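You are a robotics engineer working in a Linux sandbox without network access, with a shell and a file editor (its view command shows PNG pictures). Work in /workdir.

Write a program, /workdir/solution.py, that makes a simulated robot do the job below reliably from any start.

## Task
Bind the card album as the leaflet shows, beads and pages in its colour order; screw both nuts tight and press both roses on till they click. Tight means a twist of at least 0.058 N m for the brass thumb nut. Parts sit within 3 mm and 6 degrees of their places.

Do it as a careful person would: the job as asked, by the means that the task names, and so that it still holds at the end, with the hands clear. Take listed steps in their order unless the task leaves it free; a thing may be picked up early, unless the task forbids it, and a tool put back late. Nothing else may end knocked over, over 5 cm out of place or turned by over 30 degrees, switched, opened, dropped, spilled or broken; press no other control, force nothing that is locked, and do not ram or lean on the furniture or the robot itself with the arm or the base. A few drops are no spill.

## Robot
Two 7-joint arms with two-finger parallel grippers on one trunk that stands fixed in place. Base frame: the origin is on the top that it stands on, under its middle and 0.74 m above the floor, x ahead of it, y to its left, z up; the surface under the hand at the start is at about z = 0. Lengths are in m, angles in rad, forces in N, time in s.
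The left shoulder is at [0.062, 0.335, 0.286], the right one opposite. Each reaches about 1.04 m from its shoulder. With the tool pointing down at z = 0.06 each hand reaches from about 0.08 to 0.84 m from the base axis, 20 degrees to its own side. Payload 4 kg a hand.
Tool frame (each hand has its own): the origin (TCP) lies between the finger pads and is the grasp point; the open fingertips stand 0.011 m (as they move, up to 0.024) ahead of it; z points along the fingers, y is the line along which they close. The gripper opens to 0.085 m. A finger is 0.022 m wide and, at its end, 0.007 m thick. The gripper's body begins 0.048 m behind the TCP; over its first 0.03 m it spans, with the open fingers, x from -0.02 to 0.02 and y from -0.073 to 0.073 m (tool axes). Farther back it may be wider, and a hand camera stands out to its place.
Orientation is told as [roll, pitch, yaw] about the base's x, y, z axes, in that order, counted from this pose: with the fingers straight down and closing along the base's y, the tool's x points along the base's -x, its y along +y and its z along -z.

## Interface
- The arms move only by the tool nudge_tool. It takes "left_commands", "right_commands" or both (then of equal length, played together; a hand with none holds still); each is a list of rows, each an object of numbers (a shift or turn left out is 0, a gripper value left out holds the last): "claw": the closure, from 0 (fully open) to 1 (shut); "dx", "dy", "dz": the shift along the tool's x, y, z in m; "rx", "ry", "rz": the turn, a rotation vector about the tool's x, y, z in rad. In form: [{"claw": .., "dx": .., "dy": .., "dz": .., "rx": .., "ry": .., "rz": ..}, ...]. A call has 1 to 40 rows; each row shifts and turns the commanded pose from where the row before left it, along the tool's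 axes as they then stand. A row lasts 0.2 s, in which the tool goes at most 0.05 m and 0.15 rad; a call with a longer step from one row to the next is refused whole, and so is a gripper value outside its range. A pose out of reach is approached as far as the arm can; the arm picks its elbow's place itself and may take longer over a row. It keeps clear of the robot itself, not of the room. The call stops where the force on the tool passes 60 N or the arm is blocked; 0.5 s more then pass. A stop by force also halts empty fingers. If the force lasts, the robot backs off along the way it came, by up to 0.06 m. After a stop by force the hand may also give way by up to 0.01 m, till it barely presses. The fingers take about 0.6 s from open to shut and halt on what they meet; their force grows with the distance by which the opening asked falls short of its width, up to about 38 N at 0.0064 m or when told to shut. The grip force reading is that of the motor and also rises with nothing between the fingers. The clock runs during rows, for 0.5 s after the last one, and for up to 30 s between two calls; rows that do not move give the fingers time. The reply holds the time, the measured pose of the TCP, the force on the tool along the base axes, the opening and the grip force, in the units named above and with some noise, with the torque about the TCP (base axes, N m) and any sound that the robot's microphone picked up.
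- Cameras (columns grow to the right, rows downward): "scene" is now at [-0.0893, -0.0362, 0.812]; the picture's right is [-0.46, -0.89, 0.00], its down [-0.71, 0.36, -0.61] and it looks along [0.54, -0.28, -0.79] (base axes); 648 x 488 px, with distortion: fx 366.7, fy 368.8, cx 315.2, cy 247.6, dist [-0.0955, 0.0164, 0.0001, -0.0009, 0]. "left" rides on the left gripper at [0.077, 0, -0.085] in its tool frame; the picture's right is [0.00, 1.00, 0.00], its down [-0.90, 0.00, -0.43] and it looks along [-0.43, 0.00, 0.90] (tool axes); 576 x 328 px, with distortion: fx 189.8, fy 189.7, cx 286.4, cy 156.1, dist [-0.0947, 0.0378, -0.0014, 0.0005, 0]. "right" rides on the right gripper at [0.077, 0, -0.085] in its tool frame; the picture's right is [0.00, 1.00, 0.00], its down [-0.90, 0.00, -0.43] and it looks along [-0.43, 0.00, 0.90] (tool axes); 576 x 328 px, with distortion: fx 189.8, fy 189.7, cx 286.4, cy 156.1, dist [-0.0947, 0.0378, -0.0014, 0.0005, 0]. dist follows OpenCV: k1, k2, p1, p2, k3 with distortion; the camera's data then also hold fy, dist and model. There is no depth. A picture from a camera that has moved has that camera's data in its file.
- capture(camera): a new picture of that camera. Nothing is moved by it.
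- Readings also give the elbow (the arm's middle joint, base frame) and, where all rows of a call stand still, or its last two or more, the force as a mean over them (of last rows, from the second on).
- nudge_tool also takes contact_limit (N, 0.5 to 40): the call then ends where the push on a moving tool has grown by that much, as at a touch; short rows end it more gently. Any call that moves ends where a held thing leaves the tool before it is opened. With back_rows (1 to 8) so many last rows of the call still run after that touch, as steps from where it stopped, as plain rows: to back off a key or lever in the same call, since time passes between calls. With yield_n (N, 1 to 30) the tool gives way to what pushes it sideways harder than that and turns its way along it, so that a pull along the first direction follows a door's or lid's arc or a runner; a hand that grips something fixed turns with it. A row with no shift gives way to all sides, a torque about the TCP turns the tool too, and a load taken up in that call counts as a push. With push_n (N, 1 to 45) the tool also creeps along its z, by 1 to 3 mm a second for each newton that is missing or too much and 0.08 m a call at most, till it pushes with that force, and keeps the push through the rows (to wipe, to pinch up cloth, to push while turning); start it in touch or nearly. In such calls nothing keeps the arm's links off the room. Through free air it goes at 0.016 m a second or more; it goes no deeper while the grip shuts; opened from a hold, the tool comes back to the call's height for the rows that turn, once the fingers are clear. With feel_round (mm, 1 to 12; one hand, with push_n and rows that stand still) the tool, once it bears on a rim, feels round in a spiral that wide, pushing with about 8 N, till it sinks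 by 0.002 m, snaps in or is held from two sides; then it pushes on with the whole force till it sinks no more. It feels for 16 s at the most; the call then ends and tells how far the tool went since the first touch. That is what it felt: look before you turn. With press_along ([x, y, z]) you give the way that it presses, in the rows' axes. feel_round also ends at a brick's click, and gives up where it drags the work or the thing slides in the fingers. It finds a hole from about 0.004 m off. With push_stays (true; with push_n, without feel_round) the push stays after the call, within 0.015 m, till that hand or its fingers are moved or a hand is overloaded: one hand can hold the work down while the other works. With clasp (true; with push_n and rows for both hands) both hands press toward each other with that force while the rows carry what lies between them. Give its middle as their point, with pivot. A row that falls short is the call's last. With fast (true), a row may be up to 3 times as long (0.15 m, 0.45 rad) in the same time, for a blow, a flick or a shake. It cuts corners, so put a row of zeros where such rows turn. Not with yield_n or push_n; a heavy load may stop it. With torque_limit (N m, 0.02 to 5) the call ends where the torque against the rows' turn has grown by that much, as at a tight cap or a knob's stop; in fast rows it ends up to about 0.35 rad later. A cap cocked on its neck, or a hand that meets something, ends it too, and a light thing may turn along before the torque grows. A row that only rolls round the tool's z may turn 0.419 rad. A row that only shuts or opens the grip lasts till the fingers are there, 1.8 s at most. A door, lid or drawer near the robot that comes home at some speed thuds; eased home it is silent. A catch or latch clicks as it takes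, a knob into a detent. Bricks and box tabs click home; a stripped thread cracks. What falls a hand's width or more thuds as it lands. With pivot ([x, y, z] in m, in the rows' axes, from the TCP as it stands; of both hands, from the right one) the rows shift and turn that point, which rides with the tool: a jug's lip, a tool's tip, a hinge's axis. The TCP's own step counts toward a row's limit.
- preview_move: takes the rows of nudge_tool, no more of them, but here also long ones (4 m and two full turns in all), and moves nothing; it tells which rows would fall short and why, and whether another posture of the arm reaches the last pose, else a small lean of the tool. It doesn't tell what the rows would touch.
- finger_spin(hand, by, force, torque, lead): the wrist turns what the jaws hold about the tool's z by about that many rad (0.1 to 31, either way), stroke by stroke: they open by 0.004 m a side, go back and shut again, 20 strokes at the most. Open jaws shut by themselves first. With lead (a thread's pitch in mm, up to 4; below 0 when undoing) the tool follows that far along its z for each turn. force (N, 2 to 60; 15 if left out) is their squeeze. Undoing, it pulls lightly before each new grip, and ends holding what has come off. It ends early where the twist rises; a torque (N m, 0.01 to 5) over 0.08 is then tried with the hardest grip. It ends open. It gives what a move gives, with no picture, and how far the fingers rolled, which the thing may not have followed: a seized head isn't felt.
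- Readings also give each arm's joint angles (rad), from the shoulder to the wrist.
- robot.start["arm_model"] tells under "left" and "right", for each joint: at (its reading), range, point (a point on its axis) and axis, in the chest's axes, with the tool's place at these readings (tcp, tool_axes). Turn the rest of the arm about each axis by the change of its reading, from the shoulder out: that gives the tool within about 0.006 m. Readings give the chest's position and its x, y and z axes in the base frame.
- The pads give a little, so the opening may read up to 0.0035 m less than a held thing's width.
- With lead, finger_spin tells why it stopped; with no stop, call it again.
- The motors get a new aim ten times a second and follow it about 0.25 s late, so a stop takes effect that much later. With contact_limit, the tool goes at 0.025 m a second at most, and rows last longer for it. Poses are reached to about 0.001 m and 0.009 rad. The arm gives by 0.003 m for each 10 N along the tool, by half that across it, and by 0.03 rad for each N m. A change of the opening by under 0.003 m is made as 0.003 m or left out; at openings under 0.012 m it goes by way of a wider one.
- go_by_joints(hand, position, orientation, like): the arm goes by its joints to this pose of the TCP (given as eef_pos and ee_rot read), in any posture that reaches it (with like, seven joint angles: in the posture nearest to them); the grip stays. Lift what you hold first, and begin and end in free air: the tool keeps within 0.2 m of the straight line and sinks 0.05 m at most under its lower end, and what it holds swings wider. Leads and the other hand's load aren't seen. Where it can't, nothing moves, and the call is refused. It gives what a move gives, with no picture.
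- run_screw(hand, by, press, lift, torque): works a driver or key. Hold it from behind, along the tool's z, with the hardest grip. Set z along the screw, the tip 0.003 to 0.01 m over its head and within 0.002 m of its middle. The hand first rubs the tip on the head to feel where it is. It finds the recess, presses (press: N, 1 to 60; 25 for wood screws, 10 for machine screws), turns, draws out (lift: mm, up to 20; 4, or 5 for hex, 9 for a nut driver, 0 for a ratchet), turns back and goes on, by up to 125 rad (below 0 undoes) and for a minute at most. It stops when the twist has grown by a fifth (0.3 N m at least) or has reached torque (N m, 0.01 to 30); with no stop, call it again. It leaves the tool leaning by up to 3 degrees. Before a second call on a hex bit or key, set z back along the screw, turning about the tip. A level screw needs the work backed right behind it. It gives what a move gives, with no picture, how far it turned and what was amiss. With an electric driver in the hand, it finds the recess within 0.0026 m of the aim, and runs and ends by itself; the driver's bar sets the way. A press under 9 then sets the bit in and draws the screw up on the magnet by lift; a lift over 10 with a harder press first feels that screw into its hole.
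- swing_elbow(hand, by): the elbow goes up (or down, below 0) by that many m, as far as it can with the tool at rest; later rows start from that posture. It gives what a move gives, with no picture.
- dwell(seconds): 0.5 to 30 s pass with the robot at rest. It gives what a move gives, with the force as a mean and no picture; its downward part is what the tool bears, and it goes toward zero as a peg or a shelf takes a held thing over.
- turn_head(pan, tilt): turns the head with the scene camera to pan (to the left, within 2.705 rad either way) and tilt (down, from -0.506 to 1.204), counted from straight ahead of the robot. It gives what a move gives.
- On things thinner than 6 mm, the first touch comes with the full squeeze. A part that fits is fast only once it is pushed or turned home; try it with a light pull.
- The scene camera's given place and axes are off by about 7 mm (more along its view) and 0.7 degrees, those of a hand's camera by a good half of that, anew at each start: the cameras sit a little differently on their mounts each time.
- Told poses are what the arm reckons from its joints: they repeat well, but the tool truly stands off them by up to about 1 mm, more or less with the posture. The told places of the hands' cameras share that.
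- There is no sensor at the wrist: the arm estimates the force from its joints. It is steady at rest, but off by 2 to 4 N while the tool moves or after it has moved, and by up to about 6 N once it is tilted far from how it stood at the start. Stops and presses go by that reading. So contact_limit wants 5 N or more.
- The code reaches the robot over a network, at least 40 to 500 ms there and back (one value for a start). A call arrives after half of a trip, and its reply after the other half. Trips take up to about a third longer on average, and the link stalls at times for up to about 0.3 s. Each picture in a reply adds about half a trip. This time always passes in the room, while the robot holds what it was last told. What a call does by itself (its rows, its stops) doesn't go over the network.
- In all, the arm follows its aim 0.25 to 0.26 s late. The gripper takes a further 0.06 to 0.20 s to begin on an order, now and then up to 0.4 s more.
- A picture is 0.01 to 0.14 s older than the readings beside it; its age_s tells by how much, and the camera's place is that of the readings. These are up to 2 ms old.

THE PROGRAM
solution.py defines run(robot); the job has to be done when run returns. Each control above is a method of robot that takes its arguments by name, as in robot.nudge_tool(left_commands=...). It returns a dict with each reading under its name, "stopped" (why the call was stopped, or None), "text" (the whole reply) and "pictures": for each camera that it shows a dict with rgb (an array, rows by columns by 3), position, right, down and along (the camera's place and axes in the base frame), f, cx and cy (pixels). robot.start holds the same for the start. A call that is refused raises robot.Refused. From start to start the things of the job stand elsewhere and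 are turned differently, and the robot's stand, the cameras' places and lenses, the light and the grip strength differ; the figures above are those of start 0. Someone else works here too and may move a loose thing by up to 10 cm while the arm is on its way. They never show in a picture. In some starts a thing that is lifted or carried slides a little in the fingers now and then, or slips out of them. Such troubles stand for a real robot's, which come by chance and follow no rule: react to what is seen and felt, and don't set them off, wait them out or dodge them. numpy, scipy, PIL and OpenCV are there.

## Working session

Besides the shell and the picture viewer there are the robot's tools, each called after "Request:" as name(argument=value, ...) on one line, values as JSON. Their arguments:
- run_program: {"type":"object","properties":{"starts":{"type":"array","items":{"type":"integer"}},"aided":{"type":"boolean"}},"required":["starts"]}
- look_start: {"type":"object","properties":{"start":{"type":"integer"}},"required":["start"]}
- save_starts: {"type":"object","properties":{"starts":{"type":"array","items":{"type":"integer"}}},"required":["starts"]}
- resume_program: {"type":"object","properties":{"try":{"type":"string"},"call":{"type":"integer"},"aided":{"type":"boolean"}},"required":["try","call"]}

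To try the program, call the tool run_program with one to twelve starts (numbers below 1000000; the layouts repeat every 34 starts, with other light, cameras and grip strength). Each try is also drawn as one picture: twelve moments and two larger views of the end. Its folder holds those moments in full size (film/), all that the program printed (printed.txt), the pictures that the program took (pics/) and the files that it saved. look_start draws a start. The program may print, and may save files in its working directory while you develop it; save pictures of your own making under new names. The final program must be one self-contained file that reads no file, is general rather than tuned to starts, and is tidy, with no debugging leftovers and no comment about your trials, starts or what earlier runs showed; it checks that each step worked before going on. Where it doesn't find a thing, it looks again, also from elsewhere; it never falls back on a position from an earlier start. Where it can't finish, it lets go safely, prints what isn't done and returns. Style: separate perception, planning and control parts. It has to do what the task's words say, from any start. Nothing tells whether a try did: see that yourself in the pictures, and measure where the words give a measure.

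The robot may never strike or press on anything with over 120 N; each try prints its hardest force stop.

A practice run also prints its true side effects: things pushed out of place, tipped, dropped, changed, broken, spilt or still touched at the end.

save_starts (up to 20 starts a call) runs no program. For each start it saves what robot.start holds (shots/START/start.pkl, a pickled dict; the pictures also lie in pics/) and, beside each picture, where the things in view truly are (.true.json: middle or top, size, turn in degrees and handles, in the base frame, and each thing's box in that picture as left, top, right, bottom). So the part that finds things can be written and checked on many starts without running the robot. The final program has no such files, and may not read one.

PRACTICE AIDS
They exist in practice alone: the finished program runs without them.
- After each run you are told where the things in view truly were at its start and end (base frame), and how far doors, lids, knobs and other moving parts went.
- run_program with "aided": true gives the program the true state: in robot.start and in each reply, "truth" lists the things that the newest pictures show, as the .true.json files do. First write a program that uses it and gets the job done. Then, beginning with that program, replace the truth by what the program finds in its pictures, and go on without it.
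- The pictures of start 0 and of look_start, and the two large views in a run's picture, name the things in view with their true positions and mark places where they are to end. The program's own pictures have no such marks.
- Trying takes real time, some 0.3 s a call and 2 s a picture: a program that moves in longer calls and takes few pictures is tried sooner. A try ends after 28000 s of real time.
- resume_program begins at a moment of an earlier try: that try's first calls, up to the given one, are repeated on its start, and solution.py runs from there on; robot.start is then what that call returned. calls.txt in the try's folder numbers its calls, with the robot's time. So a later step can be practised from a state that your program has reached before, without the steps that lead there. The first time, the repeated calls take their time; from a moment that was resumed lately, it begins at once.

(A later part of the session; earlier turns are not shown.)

```bash
cd /workdir; cat src/h_planner.py src/i_hand.py
```

```text
# ======================================================================================
# Planning: clearance, routes, grasps and places to set things down
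# ======================================================================================

TRAVEL_HEIGHT = 0.13  # of the TCP; a held thing then clears the posts
HUB = np.array([0.48, -0.25, 0.28])  # of the TCP, where the arm has room to change its posture
USUAL_POSTURE = np.array([-0.5, 0.6, -1.5, 2.1, 0.65, 1.1, 1.8])
YAWS = np.radians(np.arange(0, 360, 10))
SPINS = np.radians([0, 15, -15, 30, -30])  # of the hand against the album, with the posts in sight
LEANS = np.radians([0, 10, -10, 20, -20, 30, -30, 40, 50, 58])
SIDE_LEANS = np.radians([0, 15, -15, 30, -30, 40, -40, 45, -45, 50, -50])


class Relief:
    """The height of whatever stands on the table, in cells of a millimetre."""

    CORNER, CELLS = np.array([0.0, -0.56]), np.array([1150, 900])

    def __init__(self, scene, bodies, beside_leaflet=0.01):
        self.heights = np.zeros(self.CELLS, np.float32)
        (x, y), width = scene.table.mat_half + 0.001, SHEET_HALF_WIDTH + beside_leaflet
        fixed = [scene.table.mat(corners_of(-x, x, -y, y, MAT_TOP))]
        for height in np.arange(0.008, SHEET_LENGTH * np.cos(SHEET_LEAN) + 0.008, 0.008):
            front = (height - 0.008) * np.tan(SHEET_LEAN) - 0.002
            fixed.append(scene.leaflet(corners_of(-width, width, front, 0.3, height)))
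        for body in sorted(fixed + bodies, key=lambda body: body[:, 2].max()):
            outline = cv2.convexHull(np.ascontiguousarray(self.cells(body)[:, ::-1]))
            cv2.fillConvexPoly(self.heights, outline, float(body[:, 2].max()))

    def cells(self, points):
        return ((points[..., :2] - self.CORNER) * 1000 + 0.5).astype(np.int32)

    def clearance(self, points):
        """How far a set of points, along the last axis but one, could sink."""
        i, j = np.moveaxis(np.clip(self.cells(points), 0, self.CELLS - 1), -1, 0)
        return (points[..., 2] - self.heights[i, j]).min(-1)


def box_surface(low, high, spacing):
    points = lattice(*[np.linspace(a, b, int((b - a) / spacing) + 2) for a, b in zip(low, high)])
    return points[(np.isclose(points, low) | np.isclose(points, high)).any(1)]


@functools.lru_cache(maxsize=None)
def hand_points(opening, margin=0.002):
    """Points all over the hand, grown sideways by the margin."""
    grow = np.array([margin, margin, 0.0])
    boxes = [*finger_boxes(opening), *WRIST_BOXES]
    spacings = [0.007, 0.012, 0.02, 0.03] * 2 + [0.03, 0.05, 0.07, 0.035]
    return np.vstack([box_surface(low - grow, high + grow, spacing)
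                      for (low, high), spacing in zip(boxes, spacings)]).astype(np.float32)


def underside(shape, margin=0.0):
    """Points of a thing's underside."""
    if isinstance(shape, Round):
        return np.vstack([prism(np.zeros(3), shape.radius + margin, shape.height), np.zeros(3)])
    return lattice(*[np.linspace(-half, half, 13) for half in BOARD_HALF + margin], [0.0])


def jaw_opening(shape):
    """The opening with which the fingers come down round a thing."""
    return round(2 * (shape if isinstance(shape, Round) else KNOB).radius + 0.012, 3)


def centred(thing):
    """A thing in the tool frame, once the shutting fingers have squared it up between them."""
    shape, handle = thing.handle
    middle, axis = handle(Z * shape.shoulder / 2), handle.R[:, 2]
    squared = unit(axis * [1, 0, 1]) if abs(axis[1]) < 0.6 else Y * np.sign(axis[1])
    return Thing(thing.kind, Pose(middle * [1, 0, 1], turn_onto(axis, squared)) @ thing.pose.shifted(-middle))


def landing_cost(thing, tilt):
    """How far from ready a round part is once it is let go with its axis at this angle from upright."""
    if thing.shape is BEAD:
        tilt = min(tilt, np.pi - tilt)
    if tilt < 0.8:
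        return tilt**2
    return 1.5 if abs(tilt - np.pi / 2) < 0.13 else 4.0


def landings(thing, axis_in_tool, lean):
    """The leans at which to set down a thing that was taken with this lean, as (cost, lean), the best first."""
    is_board = isinstance(thing.shape, Board)
    ends = lean + np.linspace(-0.2, 0.2, 21) if is_board else LEANS
    tilts = [np.arccos(np.clip((tool_axes(0, end) @ axis_in_tool)[2], -1, 1)) for end in ends]
    return sorted((landing_cost(thing, tilt) + 0.1 * abs(end) * (not is_board), end) for tilt, end in zip(tilts, ends))


def viewpoint(axes, target, height=TRAVEL_HEIGHT, upward=0.0):
    """The tool's pose from which the target shows that many rad above the middle of the picture."""
    sight = axes @ turn(Y * (upward - 0.445)) @ Z
    camera_height = height + (axes @ CAMERA_IN_TOOL)[2]
    return Pose(target + sight * (camera_height - target[2]) / sight[2] - axes @ CAMERA_IN_TOOL, axes)


class Planner:
    def __init__(self, kinematics, scene):
        self.kinematics, self.scene = kinematics, scene

    def relief(self, target, beside_leaflet=0.01):
        """The relief of the scene with this thing in it, less its handle."""
        others = [thing for thing in self.scene.loose + self.scene.album.things() if thing is not target]
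        bodies = [body for thing in others for body in thing.bodies(0.001)] + target.bodies(0.001)[1:]
        return Relief(self.scene, bodies, beside_leaflet)

    def route(self, start, joints, goal, load=np.zeros((0, 3))):
        """Poses that lead up, across and down to the goal with the joints at the end, or None."""
        points = np.vstack([hand_points(0.04), load])
        relief = Relief(self.scene, [body for thing in self.scene.album.things() for body in thing.bodies(0.005)])
        high_start, high_goal = (pose.at_height(max(pose.p[2], TRAVEL_HEIGHT)) for pose in (start, goal))
        least = min(0.012, relief.clearance(np.array([high_start(points), high_goal(points)])).min() - 0.002)
        middle = self.scene.table.mat.p[1]
        aside = [pose.shifted(Y * min(0.0, middle - pose.p[1])) for pose in (high_start, high_goal)]
        hub = np.array([0.5, middle, TRAVEL_HEIGHT])
        spin = wrap(lean_and_yaw(goal.R)[1] - lean_and_yaw(start.R)[1])
        turns = sorted((-1, 0, 1), key=lambda extra: abs(spin + 2 * np.pi * extra))
        for extra in [extra for extra in turns if abs(joints[6] + spin + 2 * np.pi * extra) < 4.6]:
            for leave, arrive in ((high_start, high_goal), aside, (Pose(hub, start.R), Pose(hub, goal.R))):
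                across = line(high_start, leave) + line(leave, arrive, extra) + line(arrive, high_goal)
                poses = line(start, high_start) + across + line(high_goal, goal)
                if all(relief.clearance(pose(points)) > least for pose in across):
                    end = self.kinematics.follow(poses, joints)
                    if end is not None:
                        return poses, end
        return None

    def way_back(self, joints):
        """Postures that lead clear of the leaflet to the usual one at the hub, or none."""
        usual = self.kinematics.inverse(Pose(HUB, TOOL_DOWN), USUAL_POSTURE, SWIVEL)
        usual[6] = np.clip(joints[6], -2.4, 2.4)
        relief, points = Relief(self.scene, []), hand_points(0.04)
        if any(relief.clearance(self.kinematics.forward(posture)[0](points)) < 0.08
               for posture in np.linspace(joints, usual, 20)):
            return []
        return np.linspace(joints, usual, int(np.abs(usual - joints).max()) + 2)[1:]

    def grasps(self, thing, yaws, leans, near_yaw, barely=False):
        """Poses of the tool that take the thing, if barely then by the very tips; the best first, with their leans."""
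        handle, pose = thing.handle
        spare, least_hold = (0.0005, 0.05) if barely else (0.0025, 0.2)
        relief, opening = self.relief(thing), jaw_opening(thing.shape)
        core = pose(np.linspace(0.05, 0.95, 8)[:, None] * Z * handle.shoulder)
        middle, tip = core.mean(0), fingertip(2 * handle.radius)
        tight = np.vstack([hand_points(opening), hand_points(round(2 * handle.radius, 3))[:80]])
        loose = hand_points(opening, 0.006)
        found = []
        for yaw, lean in itertools.product(yaws, leans):
            axes = tool_axes(yaw, lean)
            if not self.kinematics.reaches(middle - tip * axes[:, 2], axes):
                continue
            offsets = np.arange(-0.009, 0.0091, 0.003)
            places = middle - tip * axes[:, 2] + offsets[:, None] * tool_axes(yaw)[:, 0]
            room = relief.clearance(places[:, None] + tight @ axes.T) - spare
            sink = np.minimum(room, 0.008)
            places[:, 2] -= sink
            local = (core - places[:, None]) @ axes
            inside = np.minimum(0.011 - np.abs(local[..., 0]), tip - local[..., 2])
            hold = np.clip(inside / 0.004, 0, 1).mean(1)
            cramped = relief.clearance(places[:, None] + loose @ axes.T) < 0
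            costs = 2 * (1 - hold) + 0.5 * cramped + 12 * np.abs(offsets)
            best = np.argmin(np.where(hold > least_hold, costs, np.inf))
            if hold[best] > least_hold:
                axis = pose.R[:, 2] @ axes
                cost = costs[best] + 0.8 * abs(lean) + 0.6 * abs(axis[1]) + 0.08 * abs(wrap(yaw - near_yaw))
                found.append((cost + landings(thing, axis, lean)[0][0], Pose(places[best], axes), lean))
        return [grasp[1:] for grasp in sorted(found, key=lambda grasp: grasp[0])]

    def slides(self, part):
        """Shifts that slide a round part over free ground to where it can be taken, the best first."""
        table, relief = self.scene.table, self.relief(part)
        ground = table.ground(part.middle)
        foot = ring(part.shape.radius + 0.003, part.middle * [1, 1, 0] + ground * Z)
        found = []
        for way, length in itertools.product(ring(1.0, count=24), (0.04, 0.06, 0.08, 0.1)):
            path = foot + np.linspace(0.01, length, 10)[:, None, None] * way
            if (relief.clearance(path).min() > -0.001 and np.all(table.ground(path) == ground)
                    and path[..., 1].min() > table.right_edge + 0.005):
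                moved = Thing(part.kind, Pose.level(*path[-1].mean(0)))
                grasps = self.grasps(moved, YAWS, LEANS, 0.0)
                found += [(100 * length - min(len(grasps), 30), way * length)] if grasps else []
        return [shift for _, shift in sorted(found, key=lambda slide: slide[0])]

    def presses(self, part, shift):
        """Poses of the shut hand with a fingertip on the part, from which it can go by the shift; upright first."""
        relief, hand = self.relief(part, beside_leaflet=0.001), hand_points(0.0)
        top = np.r_[part.middle[:2], part.pose(part.shape.hull())[:, 2].max()]
        for lean, off_middle, yaw in itertools.product(SIDE_LEANS, (0, 0.006, -0.006), np.radians(range(0, 360, 2))):
            axes = tool_axes(yaw) @ turn(X * lean)
            tip = axes @ [off_middle, 0.007 * np.sign(lean), fingertip(0.0)]
            places = top - tip + np.linspace(0, 1, 6)[:, None] * shift
            if (self.kinematics.reaches(places, axes, farthest=0.725).all()
                    and relief.clearance(places[:, None] + hand @ axes.T).min() > 0.003):
                yield Pose(places[0], axes)

    def is_easy_to_take(self, thing):
        """Whether the hand could come down squarely on a board that lies so."""
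        if isinstance(thing.shape, Round):
            return True
        flat = Thing(thing.kind, Pose.level(*thing.pose.p[:2], MAT_TOP, thing.pose.yaw))
        return len(self.grasps(flat, flat.pose.yaw + SPINS, [0.0], 0.0)) >= 3

    def parkings(self, thing, in_hand, lean, start, reserved=(), ignoring=()):
        """Poses of the tool that set the thing down on free mat in easy reach, the best first."""
        table, is_board = self.scene.table, isinstance(thing.shape, Board)
        others = [other for other in self.scene.loose if other is not thing and other not in ignoring]
        bodies = [body for other in others + list(reserved) + self.scene.album.things() for body in other.bodies(0.002)]
        relief = Relief(self.scene, bodies)
        spots = table.mat(lattice(*[np.arange(0.025 - half, half - 0.025, 0.012) for half in table.mat_half], [0.0]))
        spots = spots[self.kinematics.reaches(spots * 1.0, TOOL_DOWN)
                      & (np.abs(np.linalg.norm((spots - self.kinematics.shoulder)[:, :2], axis=1) - 0.49) < 0.19)]
        held = Thing(thing.kind, in_hand)
        handle = held.handle[1](Z * held.handle[0].height / 2)
        footprint = in_hand(underside(thing.shape, 0.003))
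        around = ring(0.022, count=16) * (thing.shape.radius / 0.022 + 0.9) if not is_board else np.zeros((1, 3))
        hand = hand_points(jaw_opening(thing.shape))
        found = []
        for yaw in YAWS[::2]:
            axes = tool_axes(yaw, lean)
            lowest = (np.vstack([in_hand(underside(thing.shape)), hand]) @ axes.T)[:, 2].min()
            places = spots - axes @ handle * [1, 1, 0] + Z * (MAT_TOP - lowest)
            places = places[self.kinematics.reaches(places, axes)]
            room = np.vstack([footprint @ axes.T, around + axes @ handle]) * [1, 1, 0] + lowest * Z
            places = places[relief.clearance(places[:, None] + room.astype(np.float32)) > -0.001]
            if is_board:
                places = places[table.off_mat(places + axes @ in_hand.p) < -0.03]
            overhang = np.maximum(table.off_mat(places[:, None] + room[::6]), 0).max(1)
            costs = (np.linalg.norm(places - start.p, axis=1) + 10 * overhang
                     + 0.1 * abs(wrap(yaw - lean_and_yaw(start.R)[1])))
            found += [(costs[index], Pose(places[index], axes)) for index in np.argsort(costs)[:40]]
        return (pose for _, pose in sorted(found, key=lambda parking: parking[0])
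                if relief.clearance(pose(hand)) > -0.001)


# ======================================================================================
# Control: one hand
# ======================================================================================

FULL_OPENING = 0.085
TOUCH = 6.0  # N
NUT_TORQUE = 0.08  # N m; 0.058 counts as tight
NUT_PITCH = 1.0  # mm
LONGEST_SPIN = 5.7  # rad in one call, which keeps the calls short


class Hand:
    """Moves a hand by rows, and keeps track of the pose that it was told to take."""

    def __init__(self, robot, side):
        self.robot, self.side, self.reading = robot, side, robot.start
        self.command = self.pose
        self.mount, self.gains = np.zeros(6), np.ones(3, np.float32)
        self.heard = ""

    def read(self, name):
        return np.array(self.reading[f"{self.side}_{name}"])

    @property
    def pose(self):
        return Pose(self.read("eef_pos"), Rotation.from_euler("xyz", self.read("ee_rot")).as_matrix() @ TOOL_DOWN)

    @property
    def joints(self):
        return self.read("joint angles")

    @property
    def opening(self):
        return float(self.read("gripper_width"))

    def call(self, control, aim=None, **arguments):
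        """Runs a control of the robot; returns why it stopped early or was refused, if it was."""
        try:
            self.reading = getattr(self.robot, control)(**arguments)
        except self.robot.Refused as refusal:
            note("REFUSED", control, refusal)
            self.reading = {**self.robot.dwell(seconds=0.5), "stopped": f"refused: {refusal}"}
        self.heard += f" {self.reading.get('heard', '')}"
        pose = self.pose
        arrived = aim is not None and not self.reading["stopped"] and (
            np.linalg.norm(aim.p - pose.p) < 0.003 and np.linalg.norm(rotation_vector(aim.R.T @ pose.R)) < 0.02)
        self.command = aim.shifted(0.3 * (pose.p - aim.p)) if arrived else pose
        return self.reading["stopped"]

    def follow(self, poses, opening=None, rest=1, **options):
        """Goes through the poses, a row each, and then stands still for some rows."""
        poses = list(poses) + [poses[-1] if poses else self.command] * rest
        for first in range(0, len(poses), 40):
            batch, rows = poses[first:first + 40], []
            for before, after in zip([poses[first - 1] if first else self.command] + batch, batch):
                step = before.inverse() @ after
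                rows.append(dict(zip(("dx", "dy", "dz", "rx", "ry", "rz"),
                                     np.r_[step.p, rotation_vector(step.R)].tolist())))
            if opening is not None:
                rows[0]["claw"] = float(np.clip(1 - opening / FULL_OPENING, 0, 1))
            stopped = self.call("nudge_tool", batch[-1], **{f"{self.side}_commands": rows}, **options)
            if stopped:
                return stopped
        return None

    def take_posture(self, pose, joints):
        """Goes by the joints to this pose, in the posture nearest to these angles; returns whether it did."""
        orientation = Rotation.from_matrix(pose.R @ TOOL_DOWN).as_euler("xyz")
        return not self.call("go_by_joints", pose, hand=self.side, position=pose.p.tolist(),
                             orientation=orientation.tolist(), like=joints.tolist())

    def move(self, goal, step=ROW_SHIFT, **options):
        return self.follow(line(self.command, goal, step=step), **options)

    def rise(self, height, **options):
        """Goes straight up or down till the TCP is at this height."""
        return self.move(self.command.shifted(Z * (height - self.pose.p[2])), **options)

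    def lower_gently(self, height, force=TOUCH):
        return self.rise(height, step=0.004, rest=0, contact_limit=force)

    def press_down(self, height, force):
        """Goes down to this height, on through stops by force for as long as it gets further."""
        before = np.inf
        while height + 0.0025 < self.pose.p[2] < before - 0.0015:
            before = self.pose.p[2]
            self.lower_gently(height, force)
        return self.pose.p[2] < height + 0.0035

    def circle_down(self, start, end, radius=0.0008):
        """Goes down between these heights in small circles, so that a bore finds its way over a step."""
        centre, heights = self.command, np.arange(start, end, -0.0002)
        circling = [centre.at_height(height).shifted(radius * turn(Z * 1.1 * row) @ X)
                    for row, height in enumerate(heights)]
        return self.follow(circling + [centre.at_height(end)])

    def approach(self, goal, points=np.zeros((1, 3)), tolerance=0.0007):
        """Comes down to the goal, and again with a better aim if these tool points stand beside their places."""
        aim = goal
        self.move(aim)
        for _ in range(3):
            error = (goal(points) - self.pose(points)) * [1, 1, 0]
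            if np.linalg.norm(error, axis=1).max() < tolerance:
                break
            aim = aim.shifted(0.5 * error.mean(0))
            self.follow([aim.shifted(0.005 * Z), aim])

    def twist(self, angle):
        """Screws the nut between the jaws on by this angle at most, and opens; returns whether it came tight."""
        centre, calls = self.command.p, int(np.ceil(angle / LONGEST_SPIN))
        for _ in range(calls):
            stopped = self.call("finger_spin", hand=self.side, by=angle / calls, force=15, torque=NUT_TORQUE,
                                lead=NUT_PITCH)
            note("twist", angle / calls, self.reading.get("fingers rolled"), self.reading.get("strokes"), stopped, self.heard.strip(), (self.pose.p - centre) * 1e3, self.opening)
            self.set_opening(jaw_opening(NUT))
            if stopped:
                return "twist" in stopped
            self.move(Pose(centre, self.command.R).at_height(self.command.p[2]))
        return False

    def set_opening(self, opening):
        self.follow([], opening, rest=2)

    def look(self):
        picture = self.robot.capture(camera=self.side)["pictures"][self.side]
        return View(picture, self.pose, self.opening, self.mount, self.gains)
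```

```bash
cd /workdir; ls runs | tail -15; ls runs/029_start702; cat t36.py; cat exp16.py; cat t42.py; cat build.py
```

```text
028_start638
028_start639
028_start640
029_start680
029_start681
029_start686
029_start688
029_start689
029_start690
029_start696
029_start697
029_start702
029_start703
029_start709
029_start711
calls.txt
film
film.png
pics
printed.txt
solution.py
from dev import *
class Pics:
    def __init__(s,name):
        s.fs=sorted(glob.glob(f'/workdir/runs/{name}/pics/*_right.png')); s.no={int(os.path.basename(f)[:3]):f for f in s.fs}; s.ns=sorted(s.no)
        s.mount=np.zeros(6); s.gains=np.ones(3,'f')
        R=np.column_stack([[0,1,0],unit(np.array([-np.cos(.445),0,-np.sin(.445)])),unit(np.array([-np.sin(.445),0,np.cos(.445)]))])
        s.cam=Pose(CAMERA_IN_TOOL,R)
        vs=[s.view(n) for n in s.ns[1:8]]; s.gains=colour_gains(vs); vs=[s.view(n) for n in s.ns[1:8]]
        s.mount,s.boards=calibrate(vs)
    def view(s,n,opening=.085):
        f=s.no[n]; j=json.load(open(f[:-3]+'json')); j['rgb']=cv2.imread(f)[...,::-1]
        told=Pose(np.array(j['position']),np.column_stack([j[k] for k in('right','down','along')]))
        return View(j,told@s.cam.inverse(),opening,s.mount,s.gains)
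if __name__=='__main__':
    p=Pics('028_start631'); print('mount',p.mount*1e3)
    b=next(b for b in p.boards if b.kind=='back cover'); A=Album(Pose.level(*b.pose.p[:2],MAT_TOP,b.pose.yaw))
    for k in ['pink bead','green page','white bead','blue page','pink bead','yellow page','white bead','purple page','pink bead']:
        for i in range(1 if 'page' in k else 2): A.fitted.append(Thing(k,A.seat(k,i)))
    print(A.locate(p.view(406)),A.pose.p*1e3,np.degrees(A.pose.yaw),A.pose(POSTS)*1e3)
    H=None; ims=[]
    for n in [n for n in p.ns if 410<n<490]:
        v=p.view(n,.02)
        if n in (436,468):
            print(n,A.locate(p.view(n)),A.pose(POSTS)[:,:2].ravel()*1e3); H=None; continue
        if n in (438,440,470,472): continue
        if H is None:
            R=TOOL_DOWN; H=Thing('front cover',Pose(np.array([0,0,.0245])-R@BUTTON+R@Z*-.0035,R))
        H=fit_held(v,H); H=fit_held(v,H); w=v.tool@H.pose
        v2=v.without(Thing(H.kind,w).bodies(.0005)); s=support([v2],A.posts(),A.pose); a=copy.copy(A); ok=a.refine(v2,A.posts())
        print(n,'tool',(v.tool.p*1e3).round(1),'held',(H.pose.p*1e3).round(1),(rotation_vector(H.pose.R@TOOL_DOWN)*1e3).round(0),round(H.score,2),'holes-posts',((w(POSTS)-A.pose(POSTS+POST_TOP*Z))*1e3).round(1).ravel(),'posts',round(s,2),ok,((a.pose(POSTS)-A.pose(POSTS))*1e3)[:,:2].round(1).ravel())
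        im=overlay(v,[(H.shape,w),(A.posts(),A.pose)],3)[:260,480:1260].copy(); cv2.putText(im,str(n),(5,20),0,.7,(255,255,0),2); ims.append(im)
    save('o.png',tile(ims[:14],2))
LIMIT[1]=2500
def _drop(b,kind,onto,off,z):
    b.straighten(); b.fetch(kind,SPINS)
    bd=next(t for t in b.scene.open_boards() if t.kind==onto); p=bd.pose(np.array(off))
    y0=lean_and_yaw(b.hand.pose.R)[1]
    for yaw in sorted(YAWS[::3],key=lambda y:abs(wrap(y-y0))):
        g=Pose(p,tool_axes(yaw)).at_height(z); 
        if Relief(b.scene,[x for t in b.scene.album.things() for x in t.bodies(.003)]).clearance(g(hand_points(.04)))>.003 and b.travel(g): break
    b.hand.set_opening(.04); b.held=None; b.hand.rise(TRAVEL_HEIGHT); note('DROPPED',kind,onto,p,z)
    search=b.search; b.search=lambda:None
    try: b.recover(kind,p)
    finally: del b.search
    note('DONE'); _dump(b)
def EXPERIMENT(b):
    b.make_ready(); b.explore(); b.straighten(); b.inspect(0.0); _snap(b)
    for job in (('pink bead','back cover',[.0,-.02,0],.13),('white bead','back cover',[.01,-.02,0],.08),('nut','front cover',[0,.01,0],.08),('rose','front cover',[-.01,0,0],.13),('white bead','yellow page',[.0,-.01,0],.13),('pink bead','yellow page',[.01,-.02,0],.07),('nut','back cover',[.0,-.02,0],.13)):
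        try: _drop(b,*job)
        except Exception: note(traceback.format_exc())
        _snap(b); _dump(b)
from t36 import *
p=Pics('029_start690'); ims=[]
for n in [n for n in p.ns if 181<=n<=235]:
    v=p.view(n); out=[]; t=time.time()
    for k in ('blue page','green page','yellow page','purple page','front cover'):
        f=find_fallen_board(v,k)
        out.append('-' if f is None else '%.2f %s %d'%(f.score,(f.pose.p*1e3).round().astype(int),np.degrees(f.pose.tilt)))
        if k=='blue page' and f: ims.append(overlay(v,[(f.shape,f.pose)],3,(v.project(f.middle[None])[0],75)))
    print(n,' | '.join(out),round(time.time()-t,1))
save('o.png',tile(ims[:12],4))
import glob,sys,pickle,base64,zlib,re
a=sys.argv[1:]
s=''.join(open(f).read() for f in sorted(glob.glob('/workdir/src/[a-z]_*.py')))
if 'final' in a:
    import ast
    L=s.split('\n'); drop=set()
    for n in ast.walk(ast.parse(s)):
        if isinstance(n,ast.Expr) and L[n.lineno-1].strip().startswith('note('): drop|=set(range(n.lineno-1,n.end_lineno))
    s='\n'.join(l for i,l in enumerate(L) if i not in drop); assert 'note(' not in s
else:
    s+=open('/workdir/footer.py').read()
    for x in a:
        if x.endswith('.py'): s+=open(x).read()
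        if ':' in x:
            run,c=x.split(':'); st=pickle.load(open(f'/workdir/runs/{run}/dev.pkl','rb'))['states'][int(c)]
            s+='RESUME = %r\n'%base64.b64encode(zlib.compress(pickle.dumps(st)))
open('/workdir/solution.py','w').write(s); compile(s,'s','exec')
```

```bash
cd /workdir; cat src/e_parts.py src/g_kinematics.py; cat mock.py; cat last.sh
```

```text
# ======================================================================================
# Perception: mat, leaflet and small parts
# ======================================================================================

SHEET_LEAN, SHEET_HALF_WIDTH, SHEET_LENGTH = 0.52, 0.215, 0.33
PANEL_COLUMNS, PANEL_ROWS = np.linspace(-0.207, 0.207, 6), np.linspace(0.277, 0.007, 4)
DARK_GRAIN = np.array([0.025, -0.025])  # from the wood's usual shade to the middle of its range
PRINTED_HUES = {"yellow page": 48, "green page": 110, "blue page": 210, "purple page": 275}


def disc(radius):
    return cv2.getStructuringElement(cv2.MORPH_ELLIPSE, (2 * radius + 1,) * 2)


@dataclass(frozen=True)
class Table:
    """The mat, the table's right edge, and the colours of both."""

    mat: Pose
    mat_half: np.ndarray
    right_edge: float
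    shades: tuple

    def off_mat(self, points):
        return outside_rectangle(self.mat.inverse()(points), self.mat_half)

    def ground(self, points):
        return np.where(self.off_mat(points) < 0, MAT_TOP, 0.0)

    def strangeness(self, rgb):
        """How far colours are from those of the mat and the bare top."""
        shade = chroma(rgb)
        return np.minimum(*(np.linalg.norm(shade - known, axis=-1) for known in self.shades))


def find_table(views, boards):
    grounds = [GroundMap(view, MAT_TOP, 0.0015, steepest=0.9) for view in views]
    bodies = [body for board in boards for body in board.bodies(0.004)]
    points, shades = [], []
    for ground in grounds:
        shade = chroma(ground.rgb)
        green = (shade[..., 0] < -0.1) & (shade[..., 1] < 0) & ground.seen & ~ground.behind(bodies)
        green = cv2.morphologyEx(green.astype(np.uint8), cv2.MORPH_OPEN, np.ones((9, 9))) > 0
        points.append(ground.points[green])
        shades.append(shade[green])
    if sum(map(len, points)) < 10000:
        return None
    centre, size, degrees = cv2.minAreaRect(np.vstack(points)[:, :2].copy())
    quarters = int(np.round(degrees / 90))
    mat, half = Pose.level(*centre, 0.0, np.radians(degrees - 90 * quarters)), np.roll(size, quarters) / 2 + 0.001

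    def colours_along(points):
        return np.median(np.vstack([view.colours(points)[view.sees(points)] for view in views]), 0)

    xs = np.linspace(-0.3, 0.3, 80)
    wood = chroma(colours_along(mat(lattice(xs, [-half[1] - 0.008, half[1] + 0.008], [0.0]))))
    ys = centre[1] - half[1] - np.arange(0.008, 0.07, 0.002)
    profile = np.array([colours_along(lattice(centre[0] + xs, [y], [0.0])).sum() for y in ys])
    edge = ys[1:-1][np.argmax(profile[:-2] - profile[2:])]
    return Table(mat, half, edge, (np.median(np.vstack(shades), 0), wood + DARK_GRAIN))


def on_sheet(across, up):
    """Points of the leaflet's sheet, in a level frame at the middle of its lower edge."""
    return lattice(across, up) @ [[1, 0, 0], [0, np.sin(SHEET_LEAN), np.cos(SHEET_LEAN)]]


def find_leaflet(view, table):
    """The pose at which the lines between the leaflet's panels fall on dark lines of the picture."""
    grey = view.rgb.mean(2)
    darkness = 1 - grey / (cv2.morphologyEx(grey, cv2.MORPH_CLOSE, np.ones((5, 5))) + 1)
    lines = np.minimum(darkness / 0.08, 1) * view.clear
    grid = np.vstack([on_sheet(PANEL_COLUMNS, np.linspace(0.015, 0.27, 18)),
                      on_sheet(np.linspace(-0.2, 0.2, 28), PANEL_ROWS)])
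    beside = np.vstack([on_sheet(PANEL_COLUMNS[[0, -1]] + [-0.004, 0.004], np.linspace(0.015, 0.27, 18)),
                        on_sheet(np.linspace(-0.2, 0.2, 28), PANEL_ROWS[1:] + 0.005)])
    best, score = table.mat.shifted(Y * (table.mat_half[1] + 0.04)), 0.0
    for along, across, spin, step in ((0.2, 0.05, 0.12, 0.003), (0.004, 0.004, 0.02, 0.001)):
        shifts = lattice(np.arange(-along, along, step), np.arange(-across, across, step), [0.0])
        centre, score = best, -1.0
        for yaw in np.arange(-spin, spin, 5 * step):
            pose = centre @ Pose.level(0, 0, 0, yaw)
            on, off = (view.sample(lines, view.project(np.float32(pose(points) + shifts[:, None])))
                       .mean(1) for points in (grid, beside))
            if (on - off).max() > score:
                best, score = pose.shifted(shifts[(on - off).argmax()]), (on - off).max()
    return best, score


def read_leaflet(view, leaflet):
    """The beads and pages of panels 2 to 10, from the lowest up, or None if they are unclear."""

    def patch(number, across, down):
        row, column = divmod(number - 1, 5)
        return view.colours(leaflet(on_sheet(PANEL_COLUMNS[column] + np.linspace(*across, 30),
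                                             PANEL_ROWS[row] - np.linspace(*down, 30))))

    order = []
    for number in range(2, 11):
        paper = np.median(patch(number, (0.025, 0.045), (0.005, 0.018)), 0)
        if number % 2 == 0:
            redness = np.median(chroma(200 * patch(number, (0.065, 0.076), (0.005, 0.015)) / paper)[:, 0])
            order.append("pink bead" if redness > 0.35 else "white bead" if abs(redness) < 0.2 else None)
        else:
            colours = 200 * patch(number, (0.008, 0.03), (0.028, 0.052)) / paper
            hue, saturation, _ = cv2.cvtColor(np.float32([colours]), cv2.COLOR_RGB2HSV)[0].T
            hue = np.radians(hue[saturation >= np.percentile(saturation, 75)])
            order.append(max(PRINTED_HUES, key=lambda name: np.cos(hue - np.radians(PRINTED_HUES[name])).sum()))
    return order if None not in order and sorted(order[1::2]) == sorted(PRINTED_HUES) else None


def name_part(colours, radius, width):
    """What a patch of these colours and this size is; glare may have bleached most of it."""
    red, blue = chroma(colours).T
    if np.percentile(blue, 35) < -0.38:
        return "nut"
    if np.percentile(red + blue, 97) > 0.06 and radius < 0.014:
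        return "pink bead"
    return "rose" if width > 0.0245 else "white bead"


def name_bead(view, pose):
    """A bead's name by the colour of its flank, which glare leaves alone."""
    normals = ring(1.0) @ pose.R.T
    normals = normals[np.argsort(-normals @ (view.camera.p - pose.p))[:6]]
    points = np.vstack([pose(Z * share * BEAD.height) + BEAD.radius * normals for share in (0.4, 0.55, 0.7)])
    note("flank", np.median(chroma(view.colours(points)), 0))
    return "pink bead" if np.median(chroma(view.colours(points)).sum(1)) > 0.12 else "white bead"


def find_parts(view, table, covered, cell=0.001, reach=24):
    """The beads, nuts and roses in a picture, each taken to lie flat; none are sought behind covered."""
    ground = GroundMap(view, 0.012, cell, steepest=0.95)
    bare = ground.seen & ~ground.behind(covered)
    strange = (table.strangeness(ground.rgb) > 0.15) & bare & (ground.rgb.max(2) > 25)
    solid = cv2.morphologyEx(binary_fill_holes(strange).astype(np.uint8), cv2.MORPH_OPEN, disc(3))
    depth = cv2.GaussianBlur(cv2.distanceTransform(solid, cv2.DIST_L2, 5), (0, 0), 1) * cell
    patches = cv2.connectedComponents(solid)[1]
    parts = []
    for index in peaks(depth, 0.0035, 15):
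        window = tuple(slice(max(0, i - reach), i + reach + 1) for i in index)
        points, colours = ground.points[window], ground.rgb[window]
        radius = depth[index] + cell
        beyond = np.linalg.norm(points - ground.points[index], axis=2) - radius
        patch = (beyond < 0.005) & (patches[window] == patches[index])
        area, own = patch.sum() * cell**2, colours[patch & strange[window]]
        whole = ground.seen[window][beyond < 0.002].all() and 0 < min(index)
        if area < 0.00011 or radius > 0.018 or not whole or nearest(parts, ground.points[index], 0.014):
            continue
        around = chroma(colours[(np.abs(beyond - 0.007) < 0.002) & ground.seen[window]])
        if np.mean(np.linalg.norm(around - np.median(chroma(own), 0), axis=1) < 0.07) < 0.25:
            centre = points[patch].mean(0)
            width = np.ptp(points[patch] @ unit(np.cross(centre - ground.eye, Z))) + cell
            parts.append(Thing(name_part(own, radius, width), Pose.level(*centre[:2], table.ground(centre)),
                               1 / np.linalg.norm(centre - ground.eye)))
    return parts


def find_on_board(view, board, kind, fitted):
    """The likeliest small part of this kind that lies flat on a board, beside its button and the fitted things."""
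    shape = SHAPES[kind]
    taken = np.array([board.handle[1].p] + [thing.middle for thing in fitted if isinstance(thing.shape, Round)])
    shifts = lattice(*[np.linspace(-0.012, 0.012, 21)] * 2, [0.0]) @ board.pose.R.T
    guesses = []
    for tile in lattice(*[np.linspace(-0.048, 0.048, 5)] * 2, [board.shape.height]):
        pose = board.pose @ Pose(tile)
        free = np.linalg.norm((pose.p + shifts[:, None] - taken)[..., :2], axis=2).min(1) > shape.radius + 0.006
        guesses += [best_shift(view, shape, pose, shifts[free])] if free.any() else []
    poses = [fit_pose([view], shape, pose, slack(0.002, 0.001, 0, 0), (2.5, 1.5))
             for _, pose in sorted(guesses, key=lambda guess: -guess[0])[:3]]
    return max((Thing(kind, pose, support([view], shape, pose)) for pose in poses), key=lambda part: part.score)


def resting_pose(shape, axis, seen_at, eye, table):
    """The pose of a round part that rests with this axis, its middle on the eye's ray through seen_at."""
    sine = np.linalg.norm(axis[:2])
    ground = MAT_TOP if table.off_mat(seen_at) < (-0.004 if sine else 0.004) else 0.0
    middle = along_ray(eye, seen_at, ground + shape.radius * sine + shape.height / 2 * abs(axis[2]))
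    return Pose(middle - axis * shape.height / 2, turn_onto(Z, axis) if sine or axis[2] > 0 else turn(X * np.pi))


def tipped_axes(place, table):
    """The axes that a round part may have there if it is on its rim, or leaning on the mat."""
    ways = ring(1.0, count=12) @ table.mat.R.T
    axes = list(ways)
    if -0.004 < table.off_mat(place) < 0.016:
        outward = max(ways[::3], key=lambda way: table.off_mat(place + 0.005 * way))
        axes += [np.sin(tilt) * outward + np.cos(tilt) * Z for tilt in np.radians([15, 25, 35, 45, 55, 70])]
    return axes


def socket_credit(view, shape, pose):
    """Where the pose turns a socket to the camera: above 0 if the picture is dark there, below 0 if it isn't."""
    if not shape.socket or unit(view.camera.p - pose.p) @ pose.R[:, 2] > -0.5:
        return 0.0
    inside, around = (view.colours(pose(ring(share * shape.socket))).mean(1) for share in (0.5, 2.0))
    return np.clip(2 * (0.68 - np.percentile(inside, 25) / np.median(around)), -0.3, 0.2)


def fit_part(view, part, table, expected=Z):
    """A round part with its axis, from a close picture; a nut or rose on its rim tends to the expected one."""
    shape, shifts = part.shape, lattice(*[np.linspace(-0.0045, 0.0045, 9)] * 2, [0.0])
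    patch = view.silhouette(part.bodies(0.006)) & (table.strangeness(view.rgb) > 0.15)

    def likeness(pose):
        own = view.silhouette([pose(shape.hull())])
        overlap = (own & patch).sum() / max(1, (own | patch).sum())
        return overlap / 2 + 0.08 * bool(shape.socket) * min(0.0, pose.R[:2, 2] @ expected[:2])

    def guess(axis):
        return best_shift(view, shape, resting_pose(shape, axis, part.middle, view.camera.p, table), shifts)

    def fitted(pose, tilt):
        return fit_pose([view], shape, pose, slack(0.003, 0.0003, tilt, 0), (2.5, 1.5))

    def credit(pose):
        edges, middle = support([view], shape, pose), pose(Z * shape.height / 2)
        score = edges + likeness(pose) + socket_credit(view, shape, pose)
        if pose.tilt > 0.01:
            return score
        gap = table.off_mat(middle) - shape.radius
        if middle[2] < (MAT_TOP + shape.height) / 2 and gap < 0.002:
            return score - 0.3 * (gap < -0.002)  # it would touch the mat's edge, or stand in it
        if shape is ROSE and edges < 0.72 and steepness(view, middle) < 0.55:
            return score - 0.15  # from above, a level rose shows a crisp circle
        return score + 0.08

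    level = [guess(axis)[1] for axis in ([Z, -Z] if shape.socket else [Z])]
    tipped = sorted(map(guess, tipped_axes(part.middle, table)), key=lambda guess: -guess[0] - likeness(guess[1]))
    return Thing(part.kind, max([fitted(pose, 0.0) for pose in level] + [fitted(pose, 0.1) for _, pose in tipped[:3]],
                                key=credit))


# ======================================================================================
# Planning: the arm's joints
# ======================================================================================

SWIVEL = 0.7  # how far the elbow stands outward from straight up
ROW_SHIFT, ROW_TURN = 0.045, 0.14


class Kinematics:
    def __init__(self, start, side):
        model = start["arm_model"][side]
        chest = Pose(np.array(start["chest position"]), np.array(start["chest axes"]).T)
        self.zero, self.limits = np.array(model["at"]), np.array(model["range"])
        self.points, self.axes = chest(model["point"]), unit(np.array(model["axis"]) @ chest.R.T)
        self.tool = chest @ Pose(np.array(model["tcp"]), np.array(model["tool_axes"]).T)
        self.shoulder = self.points[1]
        self.wrist_in_tool = self.tool.inverse()(self.points[5]) * Z

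    def forward(self, joints):
        """The tool's pose, and each joint's place and axis."""
        R, p, places, axes = np.eye(3), np.zeros(3), [], []
        for point, axis, angle in zip(self.points, self.axes, joints - self.zero):
            places.append(R @ point + p)
            axes.append(R @ axis)
            R = R @ turn(axis * angle)
            p = places[-1] - R @ point
        return Pose(p, R) @ self.tool, np.array(places), np.array(axes)

    def swivel(self, joints):
        places = self.forward(joints)[1]
        line = unit(places[5] - places[1])
        up, elbow = unit(Z - line[2] * line), places[3] - places[1]
        return np.arctan2(elbow @ np.cross(line, up), elbow @ up)

    def inverse(self, goal, joints, swivel=None):
        """The nearest joint angles that reach the goal, or None."""
        for _ in range(30):
            pose, places, axes = self.forward(joints)
            error = np.r_[goal.p - pose.p, 0.3 * cv2.Rodrigues(goal.R @ pose.R.T)[0][:, 0]]
            slopes = np.hstack([np.cross(axes, pose.p - places), 0.3 * axes]).T
            if swivel is not None:
                now = self.swivel(joints)
                nudged = [self.swivel(joints + nudge) for nudge in 1e-4 * np.eye(7)]
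                slopes = np.vstack([slopes, 0.1 * (np.array(nudged) - now) / 1e-4])
                error = np.r_[error, 0.1 * (swivel - now)]
            if np.abs(error).max() < 5e-4:
                return joints
            step = slopes.T @ np.linalg.solve(slopes @ slopes.T + 1e-4 * np.eye(len(error)), error)
            joints = joints + step * min(1.0, 0.4 / np.abs(step).max())
        return None

    def follow(self, poses, joints):
        """The joint angles after these poses, or None where one is out of reach or near a stop."""
        spare = np.minimum(0.1, np.abs(self.limits - joints[:, None]).min(1) - 0.03)
        for pose in poses:
            joints = self.inverse(pose, joints)
            if joints is None or np.any(np.abs(joints - self.limits.mean(1)) > np.ptp(self.limits, axis=1) / 2 - spare):
                return None
        return joints

    def reaches(self, places, axes, farthest=0.715):
        """Whether the wrist is at an easy distance with the TCP at these places and lifted from them."""
        wrist = places + axes @ self.wrist_in_tool - self.shoulder
        lifted = wrist + (TRAVEL_HEIGHT - places[..., 2:]) * Z
        near, far = np.sort([np.linalg.norm(wrist, axis=-1), np.linalg.norm(lifted, axis=-1)], axis=0)
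        return (near > 0.27) & (far < farthest) & (np.linalg.norm(wrist[..., :2], axis=-1) > 0.25)


def lean_and_yaw(axes):
    """Tool axes as a lean, given as a rotation vector, followed by a turn about the vertical."""
    lean = turn_onto(-Z, axes[:, 2])
    yaw = Pose(np.zeros(3), lean.T @ axes @ TOOL_DOWN).yaw
    return rotation_vector(lean) @ turn(Z * yaw), yaw


def line(start, goal, extra_turns=0, step=ROW_SHIFT):
    """Poses a row apart, straight from start to goal; the yaw takes the short way plus whole turns."""
    (lean, yaw), (goal_lean, goal_yaw) = lean_and_yaw(start.R), lean_and_yaw(goal.R)
    spin = wrap(goal_yaw - yaw) + 2 * np.pi * extra_turns
    rows = max(np.linalg.norm(goal.p - start.p) / step, (abs(spin) + np.linalg.norm(goal_lean - lean)) / ROW_TURN)
    return [Pose(start.p + share * (goal.p - start.p),
                 turn(Z * (yaw + share * spin)) @ turn(lean + share * (goal_lean - lean)) @ TOOL_DOWN)
            for share in np.linspace(0, 1, int(np.ceil(rows - 1e-6)) + 1)[1:]]
from dev import *
import dev
class Mock:
    class Refused(Exception): pass
    def __init__(s,b): s.b=b; s.pose=b.hand.pose; s.j=b.hand.joints; s.w=.085; s.start=dict(b.hand.reading); s.n=0; s.floor=None
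    def rd(s,**k):
        s.n+=1; return dict(right_eef_pos=s.pose.p,right_ee_rot=Rotation.from_matrix(s.pose.R@TOOL_DOWN).as_euler('xyz'),right_gripper_width=s.w,right_wrist_force=[0,0,0],right_wrist_torque=[0,0,0],**{'right_joint angles':s.j},**{'stopped':None,**k})
    def nudge_tool(s,right_commands,**o):
        for r in right_commands:
            s.pose=s.pose@Pose(np.array([r['dx'],r['dy'],r['dz']]),turn([r['rx'],r['ry'],r['rz']])); j=s.b.kinematics.inverse(s.pose,s.j); s.j=s.j if j is None else j
            if 'claw' in r: s.w=max(.085*(1-r['claw']),.025)
        return s.rd(**({'heard':'snap'} if o.get('contact_limit',0)>10 else {}))
    def go_by_joints(s,position,orientation,like,hand): s.j=np.array(like); s.pose=s.b.kinematics.forward(s.j)[0]; return s.rd()
    def dwell(s,seconds): return s.rd()
    def finger_spin(s,by,**k):
        s.k=getattr(s,'k',0)+1
        if s.k in (2,5): s.w=.025; raise s.Refused('the controller broke the call off')
        s.w=.037; return s.rd(**{'fingers rolled':by,'strokes':1,'stopped':'the twist rose' if by<5 else None})
    def capture(s,camera):
        w=s.b.run.d['views'][97]; c=s.pose@Pose(*w['tool']).inverse()@Pose(*w['told']); R=c.R
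        return dict(pictures=dict(right=dict(rgb=cv2.imdecode(w['png'],1),f=w['focal'][0],fy=w['focal'][1],cx=w['middle'][0],cy=w['middle'][1],dist=w['dist'],position=c.p,right=R[:,0],down=R[:,1],along=R[:,2])))
if __name__=='__main__':
    r=Run('014_start209'); ks=sorted(r.d['states']); b=binder('014_start209',ks[-2]); print(b.steps); m=b.hand.robot=b.robot=Mock(b)
    dev.note=lambda *w: print(*w) if len(b.steps)<2 and w[0]!='rose' else None
    def wrap_(cls,name,val):
        f=getattr(cls,name)
        def g(*a,**k): f(*a,**k); return val
        setattr(cls,name,g)
    wrap_(Album,'is_seated',True); Album.locate=lambda s,v:(v.without(s.caps()),True)[1]; Album.refine=lambda *a:0; wrap_(Album,'is_in_place',True); Binder.measure_held=lambda *a:True
    Scene.notice=lambda *a:None; Scene.notice_boards=lambda *a,**k:None; dev.fit_part=lambda v,t,*a:t; dev.fit_pose=lambda v,s,g,*a:g; dev.support=lambda *a:1.
    [(setattr(t,'kind','rose'),setattr(t,'pose',Pose.level(.68,-.3,.006))) for t in b.scene.loose if t.kind=='white bead']
    print([(t.kind,t.middle) for t in b.scene.loose]); b.work(); print('done',m.n); LIMIT=[0,0]; src=open('exp10.py').read(); dev.LIMIT=LIMIT; exec(src,dev.__dict__); dev._gauge(b,b.scene.album.fitted[-3]); b.stand_clear(); print(m.pose.p)
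for d in "$@"; do echo == $d; grep -E '^c[0-9]' runs/$d/notes.txt | tac | sed '/=====/q' | tac | grep -v swing | cut -c1-150 | head -${N:-20}; done
```

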